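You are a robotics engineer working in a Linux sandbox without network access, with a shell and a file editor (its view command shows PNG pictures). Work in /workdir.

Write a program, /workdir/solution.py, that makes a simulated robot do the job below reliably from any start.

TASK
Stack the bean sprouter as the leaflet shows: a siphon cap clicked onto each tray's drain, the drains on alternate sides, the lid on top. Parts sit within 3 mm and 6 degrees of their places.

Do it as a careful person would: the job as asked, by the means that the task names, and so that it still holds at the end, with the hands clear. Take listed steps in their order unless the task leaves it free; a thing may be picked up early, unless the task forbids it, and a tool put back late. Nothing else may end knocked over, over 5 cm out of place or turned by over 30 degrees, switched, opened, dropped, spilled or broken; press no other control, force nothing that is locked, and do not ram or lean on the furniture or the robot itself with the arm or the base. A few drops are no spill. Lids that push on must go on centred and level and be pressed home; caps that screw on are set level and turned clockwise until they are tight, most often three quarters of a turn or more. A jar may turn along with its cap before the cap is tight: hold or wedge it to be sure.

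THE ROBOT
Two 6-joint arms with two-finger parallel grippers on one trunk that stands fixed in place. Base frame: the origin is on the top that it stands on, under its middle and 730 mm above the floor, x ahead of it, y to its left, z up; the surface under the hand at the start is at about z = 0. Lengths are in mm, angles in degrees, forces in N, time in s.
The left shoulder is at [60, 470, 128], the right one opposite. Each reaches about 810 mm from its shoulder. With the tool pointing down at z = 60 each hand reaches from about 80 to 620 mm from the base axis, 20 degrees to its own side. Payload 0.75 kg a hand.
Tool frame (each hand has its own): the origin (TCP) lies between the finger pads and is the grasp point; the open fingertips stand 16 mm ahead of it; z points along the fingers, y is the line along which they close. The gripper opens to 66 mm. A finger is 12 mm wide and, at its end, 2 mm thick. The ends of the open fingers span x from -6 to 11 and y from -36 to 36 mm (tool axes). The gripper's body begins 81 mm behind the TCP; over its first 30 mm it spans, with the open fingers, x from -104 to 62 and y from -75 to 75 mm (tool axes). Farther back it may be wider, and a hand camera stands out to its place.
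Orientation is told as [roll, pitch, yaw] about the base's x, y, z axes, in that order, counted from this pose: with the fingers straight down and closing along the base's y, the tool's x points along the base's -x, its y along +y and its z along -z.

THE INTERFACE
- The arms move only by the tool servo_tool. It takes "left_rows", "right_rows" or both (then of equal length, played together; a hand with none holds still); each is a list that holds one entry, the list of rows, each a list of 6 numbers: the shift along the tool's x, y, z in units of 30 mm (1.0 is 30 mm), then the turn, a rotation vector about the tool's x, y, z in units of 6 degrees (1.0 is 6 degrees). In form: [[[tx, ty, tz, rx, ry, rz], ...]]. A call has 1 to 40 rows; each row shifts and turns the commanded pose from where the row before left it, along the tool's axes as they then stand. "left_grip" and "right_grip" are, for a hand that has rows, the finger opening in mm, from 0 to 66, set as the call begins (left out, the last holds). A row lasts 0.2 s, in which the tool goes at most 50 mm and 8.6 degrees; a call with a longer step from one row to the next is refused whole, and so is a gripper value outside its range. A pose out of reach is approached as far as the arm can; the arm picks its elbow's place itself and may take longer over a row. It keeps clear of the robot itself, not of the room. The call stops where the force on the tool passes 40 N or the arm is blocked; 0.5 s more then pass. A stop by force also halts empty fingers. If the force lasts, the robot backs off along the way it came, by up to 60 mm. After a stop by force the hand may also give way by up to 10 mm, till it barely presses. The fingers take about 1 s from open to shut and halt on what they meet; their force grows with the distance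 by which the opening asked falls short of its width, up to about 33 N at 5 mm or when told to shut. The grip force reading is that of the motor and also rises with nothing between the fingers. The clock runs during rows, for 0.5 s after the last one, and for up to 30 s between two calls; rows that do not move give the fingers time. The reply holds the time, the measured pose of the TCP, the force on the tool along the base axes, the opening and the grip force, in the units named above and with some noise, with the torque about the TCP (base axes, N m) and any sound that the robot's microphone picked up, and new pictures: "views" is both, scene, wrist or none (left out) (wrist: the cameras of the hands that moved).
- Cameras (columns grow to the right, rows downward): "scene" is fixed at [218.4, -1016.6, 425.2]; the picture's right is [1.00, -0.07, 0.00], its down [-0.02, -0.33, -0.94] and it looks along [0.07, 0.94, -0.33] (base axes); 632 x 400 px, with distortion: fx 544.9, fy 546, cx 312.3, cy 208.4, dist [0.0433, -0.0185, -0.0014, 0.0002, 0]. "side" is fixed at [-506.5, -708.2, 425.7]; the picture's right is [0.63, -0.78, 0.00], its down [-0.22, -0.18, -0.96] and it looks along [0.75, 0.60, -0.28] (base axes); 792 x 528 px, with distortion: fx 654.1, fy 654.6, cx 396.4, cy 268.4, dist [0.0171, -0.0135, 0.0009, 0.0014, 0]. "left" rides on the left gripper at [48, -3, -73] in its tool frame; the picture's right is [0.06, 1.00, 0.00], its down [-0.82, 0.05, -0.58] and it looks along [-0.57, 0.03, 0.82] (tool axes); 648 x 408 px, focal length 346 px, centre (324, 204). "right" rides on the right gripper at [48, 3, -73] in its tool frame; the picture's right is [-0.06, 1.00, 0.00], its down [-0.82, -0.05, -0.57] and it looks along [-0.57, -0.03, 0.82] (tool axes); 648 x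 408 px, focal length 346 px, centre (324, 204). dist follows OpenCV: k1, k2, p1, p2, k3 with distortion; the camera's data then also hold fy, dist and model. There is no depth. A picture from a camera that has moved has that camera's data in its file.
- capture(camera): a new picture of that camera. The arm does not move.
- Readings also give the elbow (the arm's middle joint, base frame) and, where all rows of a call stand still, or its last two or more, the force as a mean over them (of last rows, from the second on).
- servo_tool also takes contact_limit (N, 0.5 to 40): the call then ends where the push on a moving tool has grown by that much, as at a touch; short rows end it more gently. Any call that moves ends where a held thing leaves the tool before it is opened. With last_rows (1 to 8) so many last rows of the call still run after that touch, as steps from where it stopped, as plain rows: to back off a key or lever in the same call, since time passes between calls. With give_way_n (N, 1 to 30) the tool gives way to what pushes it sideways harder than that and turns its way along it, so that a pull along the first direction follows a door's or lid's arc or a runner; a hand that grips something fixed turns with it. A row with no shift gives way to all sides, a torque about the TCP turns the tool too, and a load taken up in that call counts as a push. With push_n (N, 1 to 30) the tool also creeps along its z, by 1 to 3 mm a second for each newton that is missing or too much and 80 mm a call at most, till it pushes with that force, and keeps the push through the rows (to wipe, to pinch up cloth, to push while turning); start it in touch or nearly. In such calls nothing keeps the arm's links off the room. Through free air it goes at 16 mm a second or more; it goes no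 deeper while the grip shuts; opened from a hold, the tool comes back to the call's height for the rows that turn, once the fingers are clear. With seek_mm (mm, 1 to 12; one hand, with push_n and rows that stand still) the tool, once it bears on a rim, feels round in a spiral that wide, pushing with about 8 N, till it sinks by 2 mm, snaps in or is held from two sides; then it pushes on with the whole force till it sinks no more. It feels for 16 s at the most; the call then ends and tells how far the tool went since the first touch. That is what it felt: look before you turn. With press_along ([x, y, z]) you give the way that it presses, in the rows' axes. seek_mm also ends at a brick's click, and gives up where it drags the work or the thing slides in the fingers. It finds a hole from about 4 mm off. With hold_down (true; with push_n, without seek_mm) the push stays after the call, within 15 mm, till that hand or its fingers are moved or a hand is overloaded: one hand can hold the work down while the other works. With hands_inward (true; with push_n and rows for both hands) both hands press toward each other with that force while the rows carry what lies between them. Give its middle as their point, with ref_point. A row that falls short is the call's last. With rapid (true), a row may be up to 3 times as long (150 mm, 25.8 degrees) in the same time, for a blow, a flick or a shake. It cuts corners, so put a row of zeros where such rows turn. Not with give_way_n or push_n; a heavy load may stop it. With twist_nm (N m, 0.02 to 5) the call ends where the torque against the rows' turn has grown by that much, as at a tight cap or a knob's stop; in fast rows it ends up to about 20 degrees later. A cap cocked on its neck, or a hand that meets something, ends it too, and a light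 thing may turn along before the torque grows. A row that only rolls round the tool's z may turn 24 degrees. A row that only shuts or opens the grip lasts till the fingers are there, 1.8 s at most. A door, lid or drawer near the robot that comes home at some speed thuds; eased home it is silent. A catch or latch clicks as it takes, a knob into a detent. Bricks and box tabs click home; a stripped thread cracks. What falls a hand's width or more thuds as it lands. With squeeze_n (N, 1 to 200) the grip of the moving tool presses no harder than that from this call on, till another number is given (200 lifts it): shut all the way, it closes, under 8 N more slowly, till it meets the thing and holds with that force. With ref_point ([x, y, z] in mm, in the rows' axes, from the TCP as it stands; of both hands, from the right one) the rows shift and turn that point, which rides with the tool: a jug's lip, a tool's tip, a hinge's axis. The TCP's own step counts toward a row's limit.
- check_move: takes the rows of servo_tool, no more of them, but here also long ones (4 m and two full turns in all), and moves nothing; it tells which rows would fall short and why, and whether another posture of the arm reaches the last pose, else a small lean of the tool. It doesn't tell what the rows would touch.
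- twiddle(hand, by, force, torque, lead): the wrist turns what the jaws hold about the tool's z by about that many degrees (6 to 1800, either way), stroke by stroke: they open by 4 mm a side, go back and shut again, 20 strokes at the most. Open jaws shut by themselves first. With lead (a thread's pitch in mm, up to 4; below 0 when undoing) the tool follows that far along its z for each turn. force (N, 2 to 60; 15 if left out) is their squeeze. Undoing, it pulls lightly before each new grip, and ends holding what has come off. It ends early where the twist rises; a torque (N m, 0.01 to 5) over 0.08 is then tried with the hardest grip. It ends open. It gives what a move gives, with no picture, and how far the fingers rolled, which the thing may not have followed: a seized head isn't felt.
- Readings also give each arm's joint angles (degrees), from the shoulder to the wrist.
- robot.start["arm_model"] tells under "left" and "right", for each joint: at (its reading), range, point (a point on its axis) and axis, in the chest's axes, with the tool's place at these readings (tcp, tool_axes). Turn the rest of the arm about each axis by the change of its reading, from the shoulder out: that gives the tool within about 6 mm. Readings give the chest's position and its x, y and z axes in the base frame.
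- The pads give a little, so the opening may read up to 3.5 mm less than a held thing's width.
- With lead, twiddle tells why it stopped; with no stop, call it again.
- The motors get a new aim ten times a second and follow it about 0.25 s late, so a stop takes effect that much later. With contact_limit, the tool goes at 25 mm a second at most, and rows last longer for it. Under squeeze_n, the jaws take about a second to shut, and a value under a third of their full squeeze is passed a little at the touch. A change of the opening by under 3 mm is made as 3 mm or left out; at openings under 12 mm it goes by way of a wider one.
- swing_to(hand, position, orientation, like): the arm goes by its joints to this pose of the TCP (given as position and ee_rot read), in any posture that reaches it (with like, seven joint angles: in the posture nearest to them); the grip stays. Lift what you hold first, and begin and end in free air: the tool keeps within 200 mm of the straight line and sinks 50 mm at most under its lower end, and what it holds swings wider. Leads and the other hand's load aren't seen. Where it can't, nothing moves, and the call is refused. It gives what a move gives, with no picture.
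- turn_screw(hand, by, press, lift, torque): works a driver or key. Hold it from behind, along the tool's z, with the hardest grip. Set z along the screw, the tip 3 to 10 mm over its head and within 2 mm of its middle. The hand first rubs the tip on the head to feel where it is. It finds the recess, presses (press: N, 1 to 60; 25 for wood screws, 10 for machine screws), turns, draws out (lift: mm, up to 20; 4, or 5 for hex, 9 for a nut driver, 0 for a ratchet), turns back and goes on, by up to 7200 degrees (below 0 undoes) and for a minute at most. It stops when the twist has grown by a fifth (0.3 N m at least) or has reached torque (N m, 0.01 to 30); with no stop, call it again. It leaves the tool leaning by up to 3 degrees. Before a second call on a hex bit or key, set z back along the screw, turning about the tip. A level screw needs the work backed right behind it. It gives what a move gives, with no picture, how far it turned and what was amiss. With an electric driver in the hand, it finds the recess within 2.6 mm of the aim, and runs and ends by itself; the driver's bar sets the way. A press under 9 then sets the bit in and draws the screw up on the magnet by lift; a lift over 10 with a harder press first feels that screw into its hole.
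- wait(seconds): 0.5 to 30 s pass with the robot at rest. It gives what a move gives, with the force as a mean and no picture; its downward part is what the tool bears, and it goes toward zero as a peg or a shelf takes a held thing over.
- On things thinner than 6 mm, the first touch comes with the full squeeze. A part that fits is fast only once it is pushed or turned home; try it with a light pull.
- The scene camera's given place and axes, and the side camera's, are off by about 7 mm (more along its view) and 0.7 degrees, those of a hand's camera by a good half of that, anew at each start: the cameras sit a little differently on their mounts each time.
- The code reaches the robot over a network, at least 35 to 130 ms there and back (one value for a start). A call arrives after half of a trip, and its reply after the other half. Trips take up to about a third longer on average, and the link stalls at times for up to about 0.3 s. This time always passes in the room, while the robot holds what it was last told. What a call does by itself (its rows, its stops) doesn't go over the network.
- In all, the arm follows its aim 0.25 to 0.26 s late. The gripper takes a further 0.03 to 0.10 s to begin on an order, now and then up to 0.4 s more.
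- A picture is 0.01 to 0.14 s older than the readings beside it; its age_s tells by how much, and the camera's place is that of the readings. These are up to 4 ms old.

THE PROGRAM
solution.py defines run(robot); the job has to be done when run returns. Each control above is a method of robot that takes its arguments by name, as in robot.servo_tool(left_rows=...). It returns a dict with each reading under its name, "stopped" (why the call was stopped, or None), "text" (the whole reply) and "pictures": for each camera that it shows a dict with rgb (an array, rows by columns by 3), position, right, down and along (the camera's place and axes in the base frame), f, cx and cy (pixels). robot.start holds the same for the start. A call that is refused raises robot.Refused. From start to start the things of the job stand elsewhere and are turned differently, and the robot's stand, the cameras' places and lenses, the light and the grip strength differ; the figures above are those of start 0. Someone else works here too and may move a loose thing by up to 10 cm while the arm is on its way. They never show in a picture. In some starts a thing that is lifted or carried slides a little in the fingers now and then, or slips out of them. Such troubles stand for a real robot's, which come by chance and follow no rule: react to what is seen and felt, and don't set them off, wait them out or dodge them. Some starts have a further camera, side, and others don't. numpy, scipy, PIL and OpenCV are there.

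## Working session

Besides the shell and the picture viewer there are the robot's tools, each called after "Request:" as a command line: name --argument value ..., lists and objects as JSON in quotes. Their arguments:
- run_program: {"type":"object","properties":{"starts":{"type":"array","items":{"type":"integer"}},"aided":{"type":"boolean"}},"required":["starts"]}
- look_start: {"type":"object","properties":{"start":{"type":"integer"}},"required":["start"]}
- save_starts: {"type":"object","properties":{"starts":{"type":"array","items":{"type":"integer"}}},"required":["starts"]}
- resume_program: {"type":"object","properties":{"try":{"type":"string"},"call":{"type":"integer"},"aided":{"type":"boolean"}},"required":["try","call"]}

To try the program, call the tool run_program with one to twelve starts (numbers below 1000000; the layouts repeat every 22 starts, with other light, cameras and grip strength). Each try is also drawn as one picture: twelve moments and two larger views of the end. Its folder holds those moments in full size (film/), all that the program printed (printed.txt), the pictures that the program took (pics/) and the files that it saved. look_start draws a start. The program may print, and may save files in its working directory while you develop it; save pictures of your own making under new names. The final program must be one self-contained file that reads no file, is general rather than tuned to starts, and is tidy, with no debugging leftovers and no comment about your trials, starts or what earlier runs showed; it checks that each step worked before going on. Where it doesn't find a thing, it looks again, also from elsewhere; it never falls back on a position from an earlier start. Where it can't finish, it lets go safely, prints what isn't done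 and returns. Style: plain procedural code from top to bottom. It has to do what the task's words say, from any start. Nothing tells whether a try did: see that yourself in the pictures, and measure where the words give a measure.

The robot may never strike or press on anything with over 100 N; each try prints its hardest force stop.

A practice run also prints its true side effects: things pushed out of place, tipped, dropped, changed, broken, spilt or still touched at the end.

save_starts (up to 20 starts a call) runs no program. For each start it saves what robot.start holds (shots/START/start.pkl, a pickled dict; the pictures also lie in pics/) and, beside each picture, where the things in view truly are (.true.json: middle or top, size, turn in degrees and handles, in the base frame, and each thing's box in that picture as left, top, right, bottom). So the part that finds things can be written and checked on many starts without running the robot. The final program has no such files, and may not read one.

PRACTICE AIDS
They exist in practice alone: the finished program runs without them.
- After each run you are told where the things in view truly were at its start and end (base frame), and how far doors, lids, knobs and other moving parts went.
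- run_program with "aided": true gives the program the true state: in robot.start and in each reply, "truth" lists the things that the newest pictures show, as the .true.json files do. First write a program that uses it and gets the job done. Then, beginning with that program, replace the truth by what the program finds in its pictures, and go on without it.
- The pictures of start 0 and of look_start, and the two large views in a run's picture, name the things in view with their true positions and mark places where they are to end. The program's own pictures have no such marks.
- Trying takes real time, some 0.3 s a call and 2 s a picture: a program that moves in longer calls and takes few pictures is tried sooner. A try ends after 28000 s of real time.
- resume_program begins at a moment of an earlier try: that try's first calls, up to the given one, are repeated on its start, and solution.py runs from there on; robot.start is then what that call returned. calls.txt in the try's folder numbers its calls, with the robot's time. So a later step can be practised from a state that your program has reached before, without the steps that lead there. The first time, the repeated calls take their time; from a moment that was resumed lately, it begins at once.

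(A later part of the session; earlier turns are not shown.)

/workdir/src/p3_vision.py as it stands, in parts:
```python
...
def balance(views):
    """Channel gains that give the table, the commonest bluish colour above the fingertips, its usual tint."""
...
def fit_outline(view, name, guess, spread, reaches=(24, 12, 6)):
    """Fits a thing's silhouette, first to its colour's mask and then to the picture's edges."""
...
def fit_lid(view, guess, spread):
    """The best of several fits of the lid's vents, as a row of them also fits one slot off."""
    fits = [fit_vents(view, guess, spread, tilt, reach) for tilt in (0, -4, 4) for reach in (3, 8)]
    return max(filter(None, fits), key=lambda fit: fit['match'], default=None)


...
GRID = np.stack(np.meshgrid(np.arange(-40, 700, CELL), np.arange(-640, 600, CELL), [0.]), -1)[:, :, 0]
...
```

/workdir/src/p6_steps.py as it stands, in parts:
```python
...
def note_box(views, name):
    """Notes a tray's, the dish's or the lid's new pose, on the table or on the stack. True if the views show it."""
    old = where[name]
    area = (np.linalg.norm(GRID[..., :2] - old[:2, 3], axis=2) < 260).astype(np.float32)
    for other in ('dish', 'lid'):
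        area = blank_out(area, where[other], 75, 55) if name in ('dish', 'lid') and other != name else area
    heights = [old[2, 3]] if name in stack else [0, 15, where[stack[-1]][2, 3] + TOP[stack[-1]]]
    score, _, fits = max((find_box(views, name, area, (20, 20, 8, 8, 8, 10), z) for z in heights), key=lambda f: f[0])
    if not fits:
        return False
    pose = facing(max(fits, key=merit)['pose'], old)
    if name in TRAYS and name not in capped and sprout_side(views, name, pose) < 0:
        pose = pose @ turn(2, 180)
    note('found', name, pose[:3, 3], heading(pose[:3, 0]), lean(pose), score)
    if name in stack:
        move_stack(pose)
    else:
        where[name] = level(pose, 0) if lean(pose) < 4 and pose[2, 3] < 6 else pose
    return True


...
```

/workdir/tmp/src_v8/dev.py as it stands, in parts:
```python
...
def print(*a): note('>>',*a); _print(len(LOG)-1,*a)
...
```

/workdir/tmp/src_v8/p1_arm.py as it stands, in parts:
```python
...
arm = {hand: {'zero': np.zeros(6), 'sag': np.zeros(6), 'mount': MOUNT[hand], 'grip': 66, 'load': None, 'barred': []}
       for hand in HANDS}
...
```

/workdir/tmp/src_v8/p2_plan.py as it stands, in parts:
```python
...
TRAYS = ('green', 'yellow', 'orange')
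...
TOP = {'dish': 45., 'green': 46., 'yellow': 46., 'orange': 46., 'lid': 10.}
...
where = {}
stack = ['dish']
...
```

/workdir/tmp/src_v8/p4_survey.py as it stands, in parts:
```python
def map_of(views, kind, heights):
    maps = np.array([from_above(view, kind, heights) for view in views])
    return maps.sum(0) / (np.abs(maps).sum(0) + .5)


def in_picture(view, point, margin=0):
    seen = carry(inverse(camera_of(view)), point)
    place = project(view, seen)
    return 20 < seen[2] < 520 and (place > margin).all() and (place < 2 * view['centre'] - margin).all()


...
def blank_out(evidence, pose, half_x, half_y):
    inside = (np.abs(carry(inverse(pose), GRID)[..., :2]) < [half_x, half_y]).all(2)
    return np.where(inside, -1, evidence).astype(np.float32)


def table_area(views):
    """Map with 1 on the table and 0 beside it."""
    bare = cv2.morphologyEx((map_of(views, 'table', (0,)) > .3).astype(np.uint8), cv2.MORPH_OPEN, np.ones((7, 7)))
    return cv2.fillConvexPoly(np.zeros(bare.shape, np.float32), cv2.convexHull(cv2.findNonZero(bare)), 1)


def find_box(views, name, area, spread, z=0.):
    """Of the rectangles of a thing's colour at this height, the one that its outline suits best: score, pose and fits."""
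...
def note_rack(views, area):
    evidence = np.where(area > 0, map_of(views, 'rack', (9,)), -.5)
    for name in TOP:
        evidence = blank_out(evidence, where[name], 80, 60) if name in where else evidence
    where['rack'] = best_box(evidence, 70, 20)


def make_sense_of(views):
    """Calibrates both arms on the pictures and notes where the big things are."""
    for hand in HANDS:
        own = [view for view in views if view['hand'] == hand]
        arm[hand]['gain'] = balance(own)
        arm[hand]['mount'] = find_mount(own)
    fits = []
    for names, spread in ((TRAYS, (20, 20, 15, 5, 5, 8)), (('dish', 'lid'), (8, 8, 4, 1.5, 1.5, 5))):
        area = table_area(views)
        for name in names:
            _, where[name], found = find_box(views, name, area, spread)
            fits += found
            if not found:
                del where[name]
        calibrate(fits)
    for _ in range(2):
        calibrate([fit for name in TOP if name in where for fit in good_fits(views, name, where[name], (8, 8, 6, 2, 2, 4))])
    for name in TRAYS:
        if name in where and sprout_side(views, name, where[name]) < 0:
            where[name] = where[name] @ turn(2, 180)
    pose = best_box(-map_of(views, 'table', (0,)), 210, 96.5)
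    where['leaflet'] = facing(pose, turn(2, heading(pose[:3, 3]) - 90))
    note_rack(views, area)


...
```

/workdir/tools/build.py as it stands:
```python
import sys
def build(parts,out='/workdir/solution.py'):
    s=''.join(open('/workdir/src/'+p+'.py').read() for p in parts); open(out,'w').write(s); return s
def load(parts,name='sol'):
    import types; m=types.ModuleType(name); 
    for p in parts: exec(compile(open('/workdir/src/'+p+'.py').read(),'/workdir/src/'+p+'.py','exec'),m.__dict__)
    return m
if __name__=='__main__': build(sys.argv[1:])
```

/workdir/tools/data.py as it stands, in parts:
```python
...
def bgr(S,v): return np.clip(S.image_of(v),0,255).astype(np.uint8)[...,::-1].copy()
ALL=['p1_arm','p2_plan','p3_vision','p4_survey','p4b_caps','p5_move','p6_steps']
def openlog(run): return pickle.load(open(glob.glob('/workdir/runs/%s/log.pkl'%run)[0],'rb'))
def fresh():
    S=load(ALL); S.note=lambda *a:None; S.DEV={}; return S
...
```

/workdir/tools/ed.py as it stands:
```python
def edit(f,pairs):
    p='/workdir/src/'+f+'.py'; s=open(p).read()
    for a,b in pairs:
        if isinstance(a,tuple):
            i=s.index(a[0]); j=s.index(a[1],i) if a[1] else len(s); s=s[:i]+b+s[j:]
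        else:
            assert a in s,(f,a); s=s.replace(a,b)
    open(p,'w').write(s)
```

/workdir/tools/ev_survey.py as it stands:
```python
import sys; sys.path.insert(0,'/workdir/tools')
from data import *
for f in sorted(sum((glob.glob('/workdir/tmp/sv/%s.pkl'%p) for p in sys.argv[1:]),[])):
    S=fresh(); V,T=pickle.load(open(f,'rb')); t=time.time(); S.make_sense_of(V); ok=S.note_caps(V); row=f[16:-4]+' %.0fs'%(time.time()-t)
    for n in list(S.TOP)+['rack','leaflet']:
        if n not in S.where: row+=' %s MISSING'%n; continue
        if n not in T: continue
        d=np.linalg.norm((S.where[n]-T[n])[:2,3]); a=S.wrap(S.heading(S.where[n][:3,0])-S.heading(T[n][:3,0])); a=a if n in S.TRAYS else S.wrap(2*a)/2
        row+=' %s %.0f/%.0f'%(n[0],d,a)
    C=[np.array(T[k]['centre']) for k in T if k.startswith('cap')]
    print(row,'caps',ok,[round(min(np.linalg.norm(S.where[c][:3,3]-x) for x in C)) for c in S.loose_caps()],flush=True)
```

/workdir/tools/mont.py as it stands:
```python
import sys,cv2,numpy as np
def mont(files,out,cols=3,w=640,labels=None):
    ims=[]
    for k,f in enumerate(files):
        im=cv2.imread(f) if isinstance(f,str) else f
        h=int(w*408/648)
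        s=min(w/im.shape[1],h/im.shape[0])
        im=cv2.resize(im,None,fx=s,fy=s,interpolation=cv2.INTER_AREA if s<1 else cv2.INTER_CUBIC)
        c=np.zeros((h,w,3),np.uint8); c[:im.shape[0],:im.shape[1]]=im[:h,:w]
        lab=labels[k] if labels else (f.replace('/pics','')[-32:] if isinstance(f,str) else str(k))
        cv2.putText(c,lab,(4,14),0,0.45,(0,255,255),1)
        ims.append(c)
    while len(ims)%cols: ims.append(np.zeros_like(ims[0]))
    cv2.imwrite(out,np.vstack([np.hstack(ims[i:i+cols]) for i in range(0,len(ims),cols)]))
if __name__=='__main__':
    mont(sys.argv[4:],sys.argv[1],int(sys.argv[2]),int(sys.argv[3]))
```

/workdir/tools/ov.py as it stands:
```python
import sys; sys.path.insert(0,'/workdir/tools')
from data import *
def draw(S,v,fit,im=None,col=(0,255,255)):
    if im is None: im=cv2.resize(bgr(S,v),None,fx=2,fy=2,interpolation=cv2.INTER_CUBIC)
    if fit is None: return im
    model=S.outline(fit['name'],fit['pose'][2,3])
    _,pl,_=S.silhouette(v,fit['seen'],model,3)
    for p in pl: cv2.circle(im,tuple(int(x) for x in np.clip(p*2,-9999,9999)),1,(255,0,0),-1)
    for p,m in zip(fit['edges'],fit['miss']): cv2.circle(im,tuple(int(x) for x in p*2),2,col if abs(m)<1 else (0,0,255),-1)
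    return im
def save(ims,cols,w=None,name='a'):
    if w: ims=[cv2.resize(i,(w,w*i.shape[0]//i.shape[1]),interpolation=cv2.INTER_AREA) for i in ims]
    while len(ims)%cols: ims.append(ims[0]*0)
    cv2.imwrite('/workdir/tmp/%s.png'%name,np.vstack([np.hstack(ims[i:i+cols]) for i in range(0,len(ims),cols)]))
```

View /workdir/tmp/a.png

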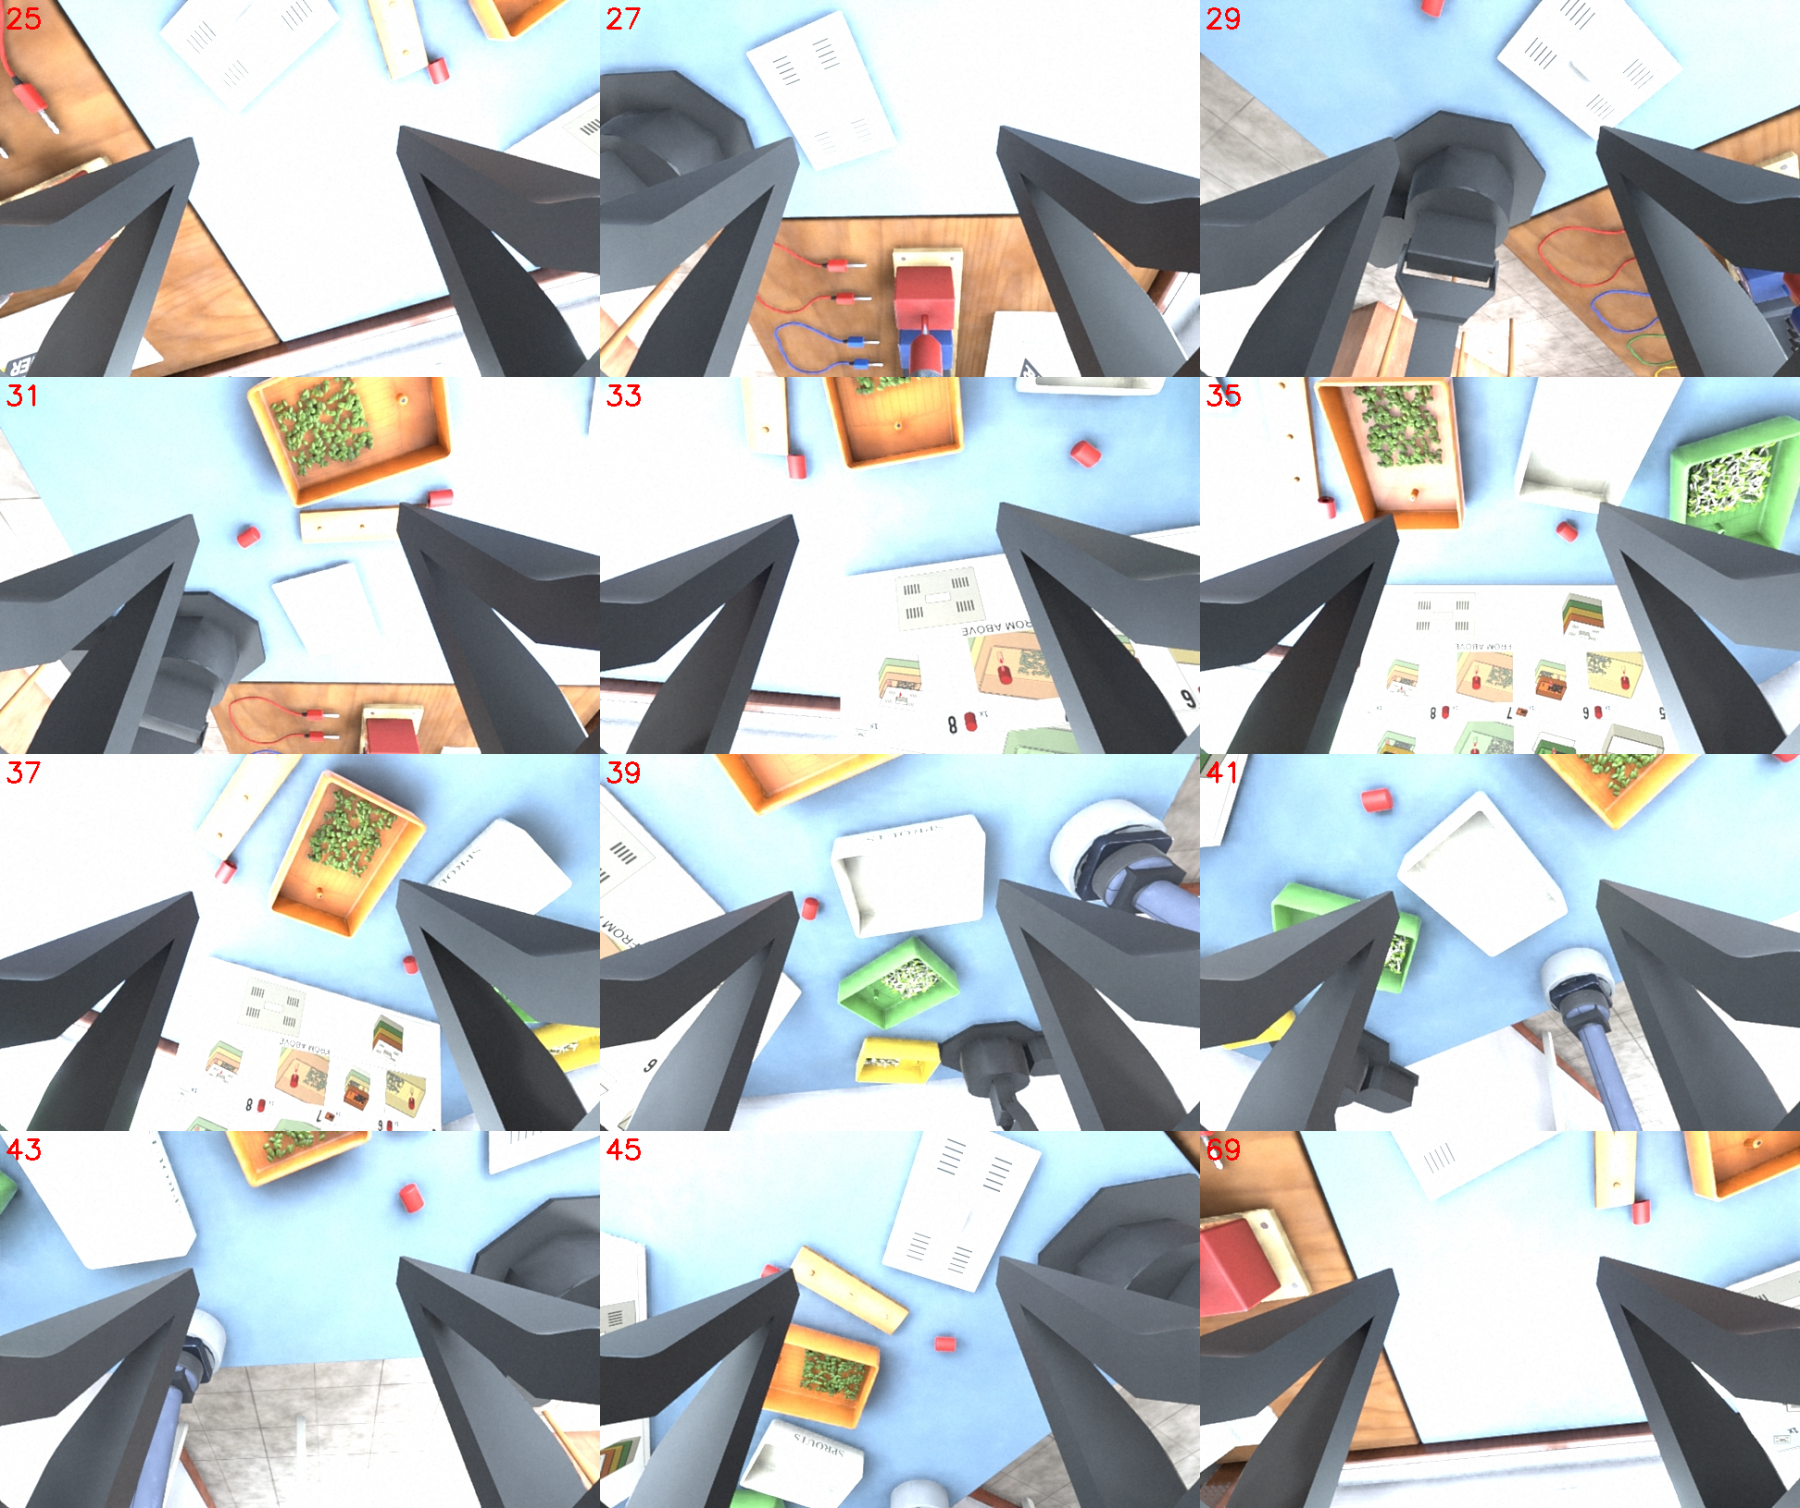

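```bash
cd /workdir; export OMP_NUM_THREADS=1; cat > tmp/t.py <<'E'
import sys; sys.path.insert(0,'/workdir/tools')
from data import *
S=fresh(); V,T=pickle.load(open('tmp/sv/037_start104.pkl','rb')); S.make_sense_of(V)
print([S.arm[h]['gain'] for h in S.HANDS])
R=[v for v in V if v['hand']=='right']
print(R[1]['rgb'][100,150:360:6].T)
print(R[10]['rgb'][100,300:520:6].T)
G=[]
for f in sorted(glob.glob('tmp/sv/*.pkl')):
    V,T=pickle.load(open(f,'rb'))
    for h in S.HANDS: G.append(S.balance([v for v in V if v['hand']==h]))
G=np.array(G); print(np.percentile(G[:,0]/G[:,2],[0,5,25,50,75,95,100]))
E
python3 tmp/t.py
```

```text
[array([0.96, 1.  , 1.06], dtype=float32), array([1.  , 1.  , 1.01], dtype=float32)]
[[199 201 211 208 188 162 251 255 254 251 253 255 254 255 254 255 255 254 254 255 252 253 255 255 253 194 228 251 251 253 255 255 255 255 255]
 [249 252 255 254 235 198 253 255 255 251 255 255 255 255 255 255 254 253 254 255 251 254 255 255 252 241 253 255 252 255 255 255 255 255 255]
 [254 252 255 255 254 241 252 255 254 250 252 255 255 255 255 255 255 254 255 255 252 255 255 255 252 250 255 255 252 253 255 255 255 255 255]]
[[221 219 193 247 253 255 255 255 254 255 254 253 254 255 252 255 239 254 255 255 255 255 255 254 139 167 182 183 186 188 185 184 171 155  91  86  88]
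 [255 255 240 255 253 254 255 255 255 255 255 254 253 255 254 255 247 253 255 255 255 255 255 255 173 207 230 230 234 236 234 230 214 194 113  95  92]
 [253 255 253 255 253 254 254 255 255 255 254 253 254 255 255 255 252 254 255 255 255 254 255 255 211 251 255 255 255 255 255 255 254 239 136 102 100]]
[0.76 0.79 0.84 0.87 0.9  0.96 1.01]
```

```bash
cd /workdir; export OMP_NUM_THREADS=1; (python3 tools/ev_survey.py '03[347]*' > tmp/sv_old.txt &) ; sleep 8; cat > tmp/e.py <<'E'
import sys; sys.path.insert(0,'/workdir/tools')
from ed import edit
edit('p3_vision',[("""        if kind == 'table':
            mask = (blueness > .22) & (hue > 180) & (hue < 240) & (view['rgb'].min(2) < 225)
        elif kind == 'white':
            mask = (blueness < .2) & (saturation < .3) & (value > .3) | (view['rgb'].min(2) > 240)
""","""        red, _, blue = cv2.split(cv2.GaussianBlur(view['rgb'].astype(np.float32), (0, 0), .8))
        bleached = (blue > 245) * (blue - red)
        if kind == 'table':
            mask = (blueness > .22) & (hue > 180) & (hue < 240) & (view['rgb'].min(2) < 225) | (bleached > 25)
        elif kind == 'white':
            mask = ((blueness < .2) & (saturation < .3) & (value > .3) | (view['rgb'].min(2) > 240)) & (bleached < 14)
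""")])
E
sleep 200; cat tmp/sv_old.txt | wc -l
```

```text
31
```

```bash
cd /workdir; export OMP_NUM_THREADS=1; while pgrep -f ev_survey >/dev/null; do sleep 3; done; python3 tmp/e.py; python3 tools/ev_survey.py '033*' '037_start1[12]*' > tmp/sv_new1.txt & python3 tools/ev_survey.py '034*' '037_start10*' > tmp/sv_new2.txt; wait; sort tmp/sv_new1.txt tmp/sv_new2.txt > tmp/sv_new.txt; diff <(sort tmp/sv_old.txt | cut -d' ' -f1,3-) <(cut -d' ' -f1,3- tmp/sv_new.txt); grep 104 tmp/sv_new.txt
```

```text
1c1
< 033_start70 d 3/-0 g 3/-0 y 4/-0 o 1/-0 l 4/-1 r 3/0 l 7/1 caps True [2, 3, 3]
---
> 033_start70 d 3/-0 g 3/-0 y 3/-0 o 1/-0 l 4/-1 r 3/0 l 7/1 caps True [2, 3, 2]
11,12c11,12
< 033_start85 d 2/0 g 1/0 y 2/0 o 2/0 l 1/0 r 0/-1 l 5/-2 caps True [2, 2, 1]
< 033_start86 d 5/0 g 6/0 y 5/0 o 6/1 l 5/1 r 3/0 l 9/2 caps True [7, 7, 5]
---
> 033_start85 d 2/0 g 1/0 y 2/0 o 2/0 l 1/0 r 0/-1 l 5/-2 caps True [2, 2, 2]
> 033_start86 d 5/0 g 6/0 y 5/0 o 6/1 l 5/1 r 3/0 l 9/2 caps True [7, 7, 6]
15c15
< 034_start70 d 3/-0 g 3/-0 y 3/-0 o 1/-0 l 3/-1 r 3/0 l 7/1 caps True [2, 3, 3]
---
> 034_start70 d 3/-0 g 3/-0 y 3/-0 o 1/-0 l 3/-1 r 3/0 l 7/1 caps True [2, 3, 2]
20c20
< 034_start89 d 6/1 g 5/1 y 3/0 o 6/0 l 8/0 r 9/-1 l 9/-1 caps True [8, 7, 8]
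---
> 034_start89 d 6/1 g 5/1 y 3/0 o 6/0 l 8/0 r 9/-1 l 9/-1 caps True [8, 6, 8]
24,25c24,25
< 034_start97 d 6/0 g 6/-0 y 4/0 o 6/0 l 5/0 r 6/0 l 10/1 caps True [6, 6, 5]
< 037_start104 d 5/0 g 4/0 y 5/0 o 5/-0 lid MISSING r 625/-1 l 3/2 caps True [4, 9, 7]
---
> 034_start97 d 6/0 g 5/-0 y 4/0 o 6/0 l 5/0 r 6/0 l 10/1 caps True [5, 6, 5]
> 037_start104 d 5/0 g 4/0 y 5/-0 o 5/-0 lid MISSING r 625/-1 l 3/2 caps True [4, 9, 7]
28c28
< 037_start107 d 2/0 g 1/0 y 2/0 o 2/0 l 2/0 r 0/-2 l 9/-2 caps True [3, 4, 5]
---
> 037_start107 d 2/0 g 1/0 y 2/0 o 2/-0 l 3/0 r 0/-2 l 9/-2 caps True [3, 4, 6]
35c35
< 037_start120 d 2/-0 g 3/0 y 4/0 o 2/0 l 1/0 r 6/0 l 7/2 caps True [1, 1, 2]
---
> 037_start120 d 3/-0 g 3/0 y 5/0 o 2/0 l 1/0 r 6/0 l 7/2 caps True [2, 2, 2]
037_start104 6s d 5/0 g 4/0 y 5/-0 o 5/-0 lid MISSING r 625/-1 l 3/2 caps True [4, 9, 7]
```

```bash
cd /workdir; export OMP_NUM_THREADS=1; cat > tmp/t.py <<'E'
import sys; sys.path.insert(0,'/workdir/tools')
from ov import *
S=fresh(); V,T=pickle.load(open('tmp/sv/037_start104.pkl','rb')); S.make_sense_of(V)
area=S.table_area(V); ev=S.map_of(V,'lid',(8,9)); rk=S.map_of(V,'rack',(9,)); tb=S.map_of(V,'table',(0,))
def im(m): return cv2.cvtColor(cv2.resize(((m+1)*127).clip(0,255).astype(np.uint8),None,fx=3,fy=3,interpolation=0),cv2.COLOR_GRAY2BGR)
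save([im(area),im(ev),im(rk)],3)
print(T['lid'][:2,3],T['rack'][:2,3])
for i,v in enumerate(V):
    if S.in_picture(v,T['lid'][:3,3],-40):
        f=S.fit_outline(v,'lid',T['lid'],(8,8,4,1.5,1.5,5)); g=S.fit_lid(v,T['lid'],(8,8,4,1.5,1.5,5))
        print(i,v['hand'],f and (round(f['match'],2),round(f['whole'],2),f['pose'][:3,3]),g and (round(g['match'],2),g['pose'][:3,3]))
E
python3 tmp/t.py
```

```text
[ 267. -408.] [ 307. -269.]
4 left None None
7 left None None
10 right (np.float64(0.93), np.float64(0.54), array([ 258.1 , -409.88,    4.03])) None
11 right (np.float64(0.98), np.float64(0.95), array([ 257.98, -408.56,    4.36])) None
12 right (np.float64(1.0), np.float64(0.69), array([ 258.72, -409.75,    2.37])) None
13 right None None
20 right (np.float64(1.0), np.float64(0.81), array([ 259.5 , -408.9 ,    2.89])) (np.float64(0.74), array([ 259.16, -408.92,    2.49]))
```

View /workdir/tmp/a.png

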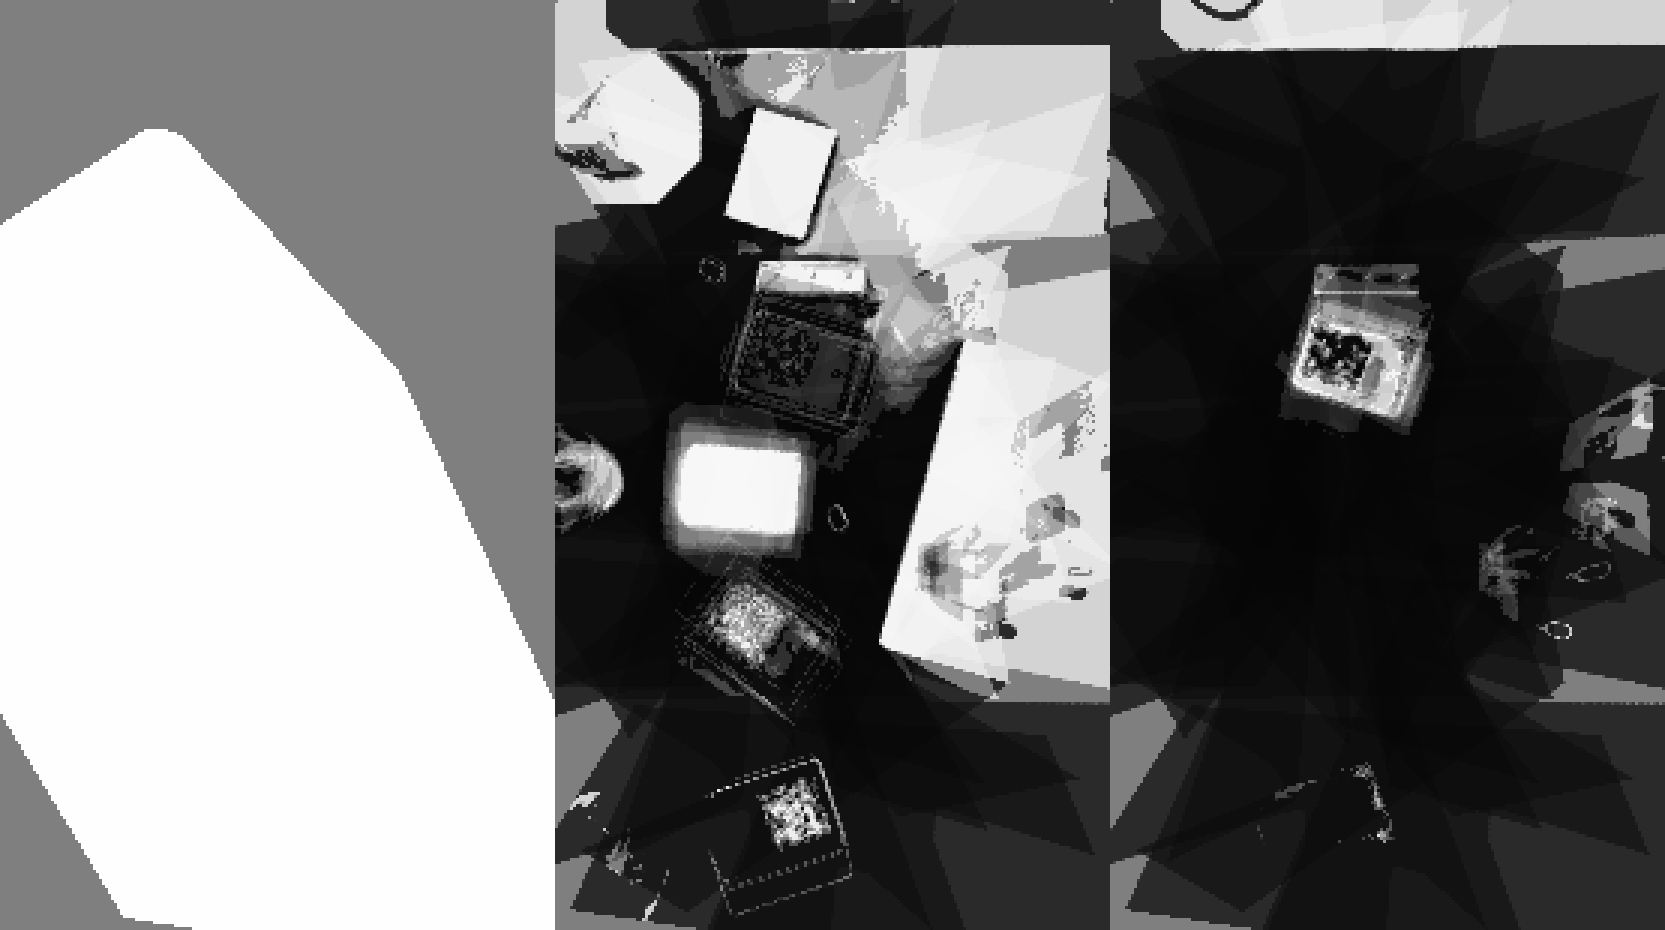

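```bash
cd /workdir; export OMP_NUM_THREADS=1; cat > tmp/e.py <<'E'
import sys; sys.path.insert(0,'/workdir/tools')
from ed import edit
edit('p4_survey',[("np.where(area > 0, map_of(views, 'rack', (9,)), -.5)","np.where(area > 0, (map_of(views, 'rack', (9,)) - map_of(views, 'table', (9,))) / 2, -.5)"),
("""    return cv2.fillConvexPoly(np.zeros(bare.shape, np.float32), cv2.convexHull(cv2.findNonZero(bare)), 1)""",
"""    return cv2.fillConvexPoly(np.zeros(bare.shape, np.float32), cv2.convexHull(cv2.findNonZero(bare)), 1)"""),
("find_box(views, name, area, spread)\n            fits += found","find_box(views, name, area + (name not in TRAYS), spread)\n            fits += found"),
])
edit('p6_steps',[("""    area = (np.linalg.norm(GRID[..., :2] - old[:2, 3], axis=2) < 260).astype(np.float32)
    for other in ('dish', 'lid'):
        area = blank_out(area, where[other], 75, 55) if name in ('dish', 'lid') and other != name else area
    heights = [old[2, 3]] if name in stack else [0, 15, where[stack[-1]][2, 3] + TOP[stack[-1]]]
    score, _, fits = max((find_box(views, name, area, (20, 20, 8, 8, 8, 10), z) for z in heights), key=lambda f: f[0])
""","""    near = (np.linalg.norm(GRID[..., :2] - old[:2, 3], axis=2) < 260).astype(np.float32)
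    twin = {'dish': 'lid', 'lid': 'dish'}.get(name)
    heights = [old[2, 3]] if name in stack else [0, 15, where[stack[-1]][2, 3] + TOP[stack[-1]]]
    areas = [blank_out(near, where[twin], 75, 55) if twin and z < 20 else near for z in heights]
    score, _, fits = max((find_box(views, name, area, (20, 20, 8, 8, 8, 10), z) for area, z in zip(areas, heights)),
                         key=lambda found: found[0])
""")])
E
python3 tmp/e.py; python3 tools/ev_survey.py '033*' '037_start1[12]*' > tmp/sv_new1.txt & python3 tools/ev_survey.py '034*' '037_start10*' > tmp/sv_new2.txt; wait; sort tmp/sv_new1.txt tmp/sv_new2.txt > tmp/sv_new.txt; cat tmp/sv_new.txt
```

```text
033_start70 6s d 3/-0 g 3/-0 y 3/-0 o 1/-0 l 4/-1 r 3/0 l 7/1 caps True [2, 3, 2]
033_start72 6s d 2/-0 g 4/-1 y 5/-1 o 0/-0 l 5/-0 r 3/0 l 4/0 caps True [3, 4, 3]
033_start73 7s d 5/0 g 2/1 y 2/1 o 6/0 l 6/1 r 6/0 l 8/3 caps True [5, 5, 7]
033_start74 6s d 6/0 g 3/1 y 3/0 o 6/1 l 8/1 r 9/-2 l 5/2 caps True [7, 6, 7]
033_start76 7s d 2/-0 g 3/0 y 5/0 o 2/0 l 1/0 r 3/0 l 7/2 caps True [1, 1, 1]
033_start77 6s d 5/-0 g 3/-0 y 2/-1 o 7/-1 l 12/-1 r 10/2 l 5/-2 caps True [6, 8, 10]
033_start79 6s d 2/-1 g 3/-0 y 5/-1 o 2/-1 l 4/-0 r 3/0 l 8/-3 caps True [1, 5, 3]
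033_start80 6s d 3/1 g 5/0 y 7/1 o 5/1 l 8/1 r 8/0 l 12/0 caps True [7, 7, 5]
033_start82 6s d 4/0 g 4/0 y 6/0 o 5/-0 l 8/0 r 8/-1 l 3/2 caps True [3, 8, 7]
033_start84 6s d 3/1 g 3/1 y 4/1 o 4/1 l 5/0 r 6/3 l 8/2 caps True [3, 3, 4]
033_start85 6s d 2/0 g 1/0 y 2/0 o 2/0 l 1/0 r 0/-1 l 5/-2 caps True [2, 2, 2]
033_start86 6s d 5/0 g 6/0 y 5/0 o 6/1 l 5/1 r 6/0 l 9/2 caps True [7, 7, 6]
034_start100 6s d 8/-1 g 8/-0 y 7/-0 o 7/0 l 6/-0 r 6/0 l 10/-2 caps True [7, 7, 6]
034_start103 6s d 7/1 g 8/1 y 14/1 o 6/1 l 10/1 r 6/4 l 13/2 caps True [5, 8, 7]
034_start70 6s d 3/-0 g 3/-0 y 3/-0 o 1/-0 l 3/-1 r 3/0 l 7/1 caps True [2, 3, 2]
034_start77 6s d 5/-1 g 2/-1 y 2/-1 o 7/-1 l 13/-1 r 10/2 l 5/-2 caps True [5, 8, 10]
034_start79 6s d 2/-1 g 3/-0 y 5/-1 o 2/-1 l 5/-0 r 3/0 l 10/-3 caps True [2, 5, 3]
034_start84 6s d 4/1 g 3/1 y 4/1 o 4/1 l 5/0 r 6/3 l 8/2 caps True [3, 4, 4]
034_start88 6s d 7/1 g 7/0 y 6/0 o 9/0 l 11/0 r 8/0 l 14/2 caps True [8, 8, 9]
034_start89 6s d 6/1 g 5/1 y 3/0 o 6/0 l 8/0 r 5/-1 l 9/-1 caps True [8, 6, 8]
034_start90 6s d 2/0 g 3/0 y 5/1 orange MISSING l 3/-0 r 2/0 l 6/3 caps True [3, 3, 3]
034_start91 6s d 6/0 g 6/1 y 5/0 o 7/0 l 9/-0 r 6/0 l 10/-2 caps True [8, 8, 8]
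034_start93 6s d 6/-0 g 6/-0 y 7/-1 o 3/-0 l 6/-0 r 6/0 l 9/0 caps True [7, 3, 6]
034_start97 6s d 6/0 g 5/-0 y 4/0 o 6/0 l 5/0 r 6/0 l 10/1 caps True [5, 6, 5]
037_start104 6s d 5/0 g 4/0 y 6/0 o 4/-0 l 8/0 r 7/-1 l 3/2 caps True [3, 8, 7]
037_start105 6s d 4/-0 g 2/-1 y 7/-1 o 5/-1 l 10/-1 r 3/-4 l 12/-3 caps True [8, 4, 4]
037_start106 7s d 4/1 g 4/1 y 4/1 o 5/1 l 6/0 r 6/3 l 8/2 caps True [4, 5, 4]
037_start107 6s d 2/0 g 1/0 y 2/0 o 2/-0 l 3/0 r 0/-2 l 9/-2 caps True [3, 4, 6]
037_start108 6s d 5/0 g 5/0 y 5/0 o 5/1 l 3/1 r 6/0 l 9/2 caps True [6, 5, 5]
037_start109 6s d 6/-1 g 8/-1 y 7/-0 o 6/-1 l 6/-0 r 3/0 l 12/-2 caps True [4, 7, 4]
037_start114 6s d 3/-0 g 4/-0 y 5/-0 o 2/-0 l 4/-1 r 3/0 l 7/1 caps True [2, 2, 4]
037_start116 6s d 2/-0 g 3/-1 y 4/-1 o 1/-0 l 6/-0 r 3/0 l 4/0 caps True [2, 5, 4]
037_start117 7s d 4/0 g 2/1 y 3/1 o 5/0 l 5/0 r 6/0 l 8/3 caps True [4, 4, 6]
037_start118 6s d 6/0 g 3/1 y 3/0 o 5/0 l 7/0 r 5/-2 l 5/2 caps True [6, 6, 6]
037_start120 7s d 3/-0 g 3/0 y 5/0 o 2/0 l 1/0 r 3/0 l 7/2 caps True [2, 2, 2]
037_start124 6s d 1/0 g 4/0 y 6/1 o 3/1 l 6/1 r 3/0 l 9/0 caps True [6, 6, 4]
```

```bash
cd /workdir; export OMP_NUM_THREADS=1; head -5 runs/034_start90/notes.txt; cat > tmp/t.py <<'E'
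import sys; sys.path.insert(0,'/workdir/tools')
from ov import *
S=fresh(); V,T=pickle.load(open('tmp/sv/034_start90.pkl','rb')); S.make_sense_of(V)
print(len(V),T['orange'][:2,3]); ims=[]; rack=S.where.pop('rack')
for i,v in enumerate(V):
    if S.in_picture(v,T['orange'][:3,3],-40):
        f=S.fit_outline(v,'orange',T['orange'],(20,20,15,5,5,8),(45,24,12,6))
        S.where['rack']=rack; g=S.fit_outline(v,'orange',T['orange'],(20,20,15,5,5,8),(45,24,12,6)); del S.where['rack']
        print(i,v['hand'],[f and (round(f['match'],2),round(f['whole'],2),f['pose'][:3,3]) for f in (f,g)])
        im=draw(S,v,f or g); cv2.putText(im,str(i),(5,40),0,1.5,(255,255,255),3); ims.append(im)
save(ims,3,600)
E
python3 tmp/t.py
```

```text
0 == find the parts
46 == stack the green tray
48 look green [ 1.1 -1.3 -0. -0.1 -0. -0.3] 0.99 0.85 2.4
48 plan left 22 [ 0. -53.5 35. ] 0
51 above [ 0.7 2. 0.2 0.5 -0.3 0.2] 0.92 0.25
21 [ 298. -230.]
4 left [(np.float64(0.98), np.float64(0.25), array([ 299.1 , -227.98,   -0.39])), (np.float64(0.98), np.float64(0.25), array([ 299.1 , -227.98,   -0.39]))]
6 left [(np.float64(0.91), np.float64(0.91), array([ 300.06, -229.42,    0.99])), (np.float64(0.93), np.float64(0.68), array([ 299.93, -227.93,    1.29]))]
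7 left [(np.float64(0.96), np.float64(0.27), array([ 298.15, -228.73,    3.2 ])), (np.float64(0.96), np.float64(0.27), array([ 298.15, -228.73,    3.2 ]))]
10 right [(np.float64(1.0), np.float64(0.33), array([ 295.14, -229.05,   -2.05])), (np.float64(1.0), np.float64(0.33), array([ 295.16, -229.05,   -2.08]))]
13 right [None, (np.float64(0.97), np.float64(0.59), array([ 296.55, -229.7 ,    0.48]))]
14 right [None, (np.float64(0.84), np.float64(0.27), array([ 297.63, -233.12,   -2.82]))]
15 right [None, (np.float64(0.94), np.float64(0.38), array([ 298.52, -230.59,    1.42]))]
16 right [(np.float64(0.98), np.float64(0.7), array([ 297.21, -230.1 ,    0.56])), (np.float64(0.98), np.float64(0.7), array([ 297.21, -230.1 ,    0.56]))]
20 right [(np.float64(1.0), np.float64(0.76), array([ 294.87, -227.72,   -0.4 ])), (np.float64(1.0), np.float64(0.76), array([ 294.87, -227.72,   -0.4 ]))]
```

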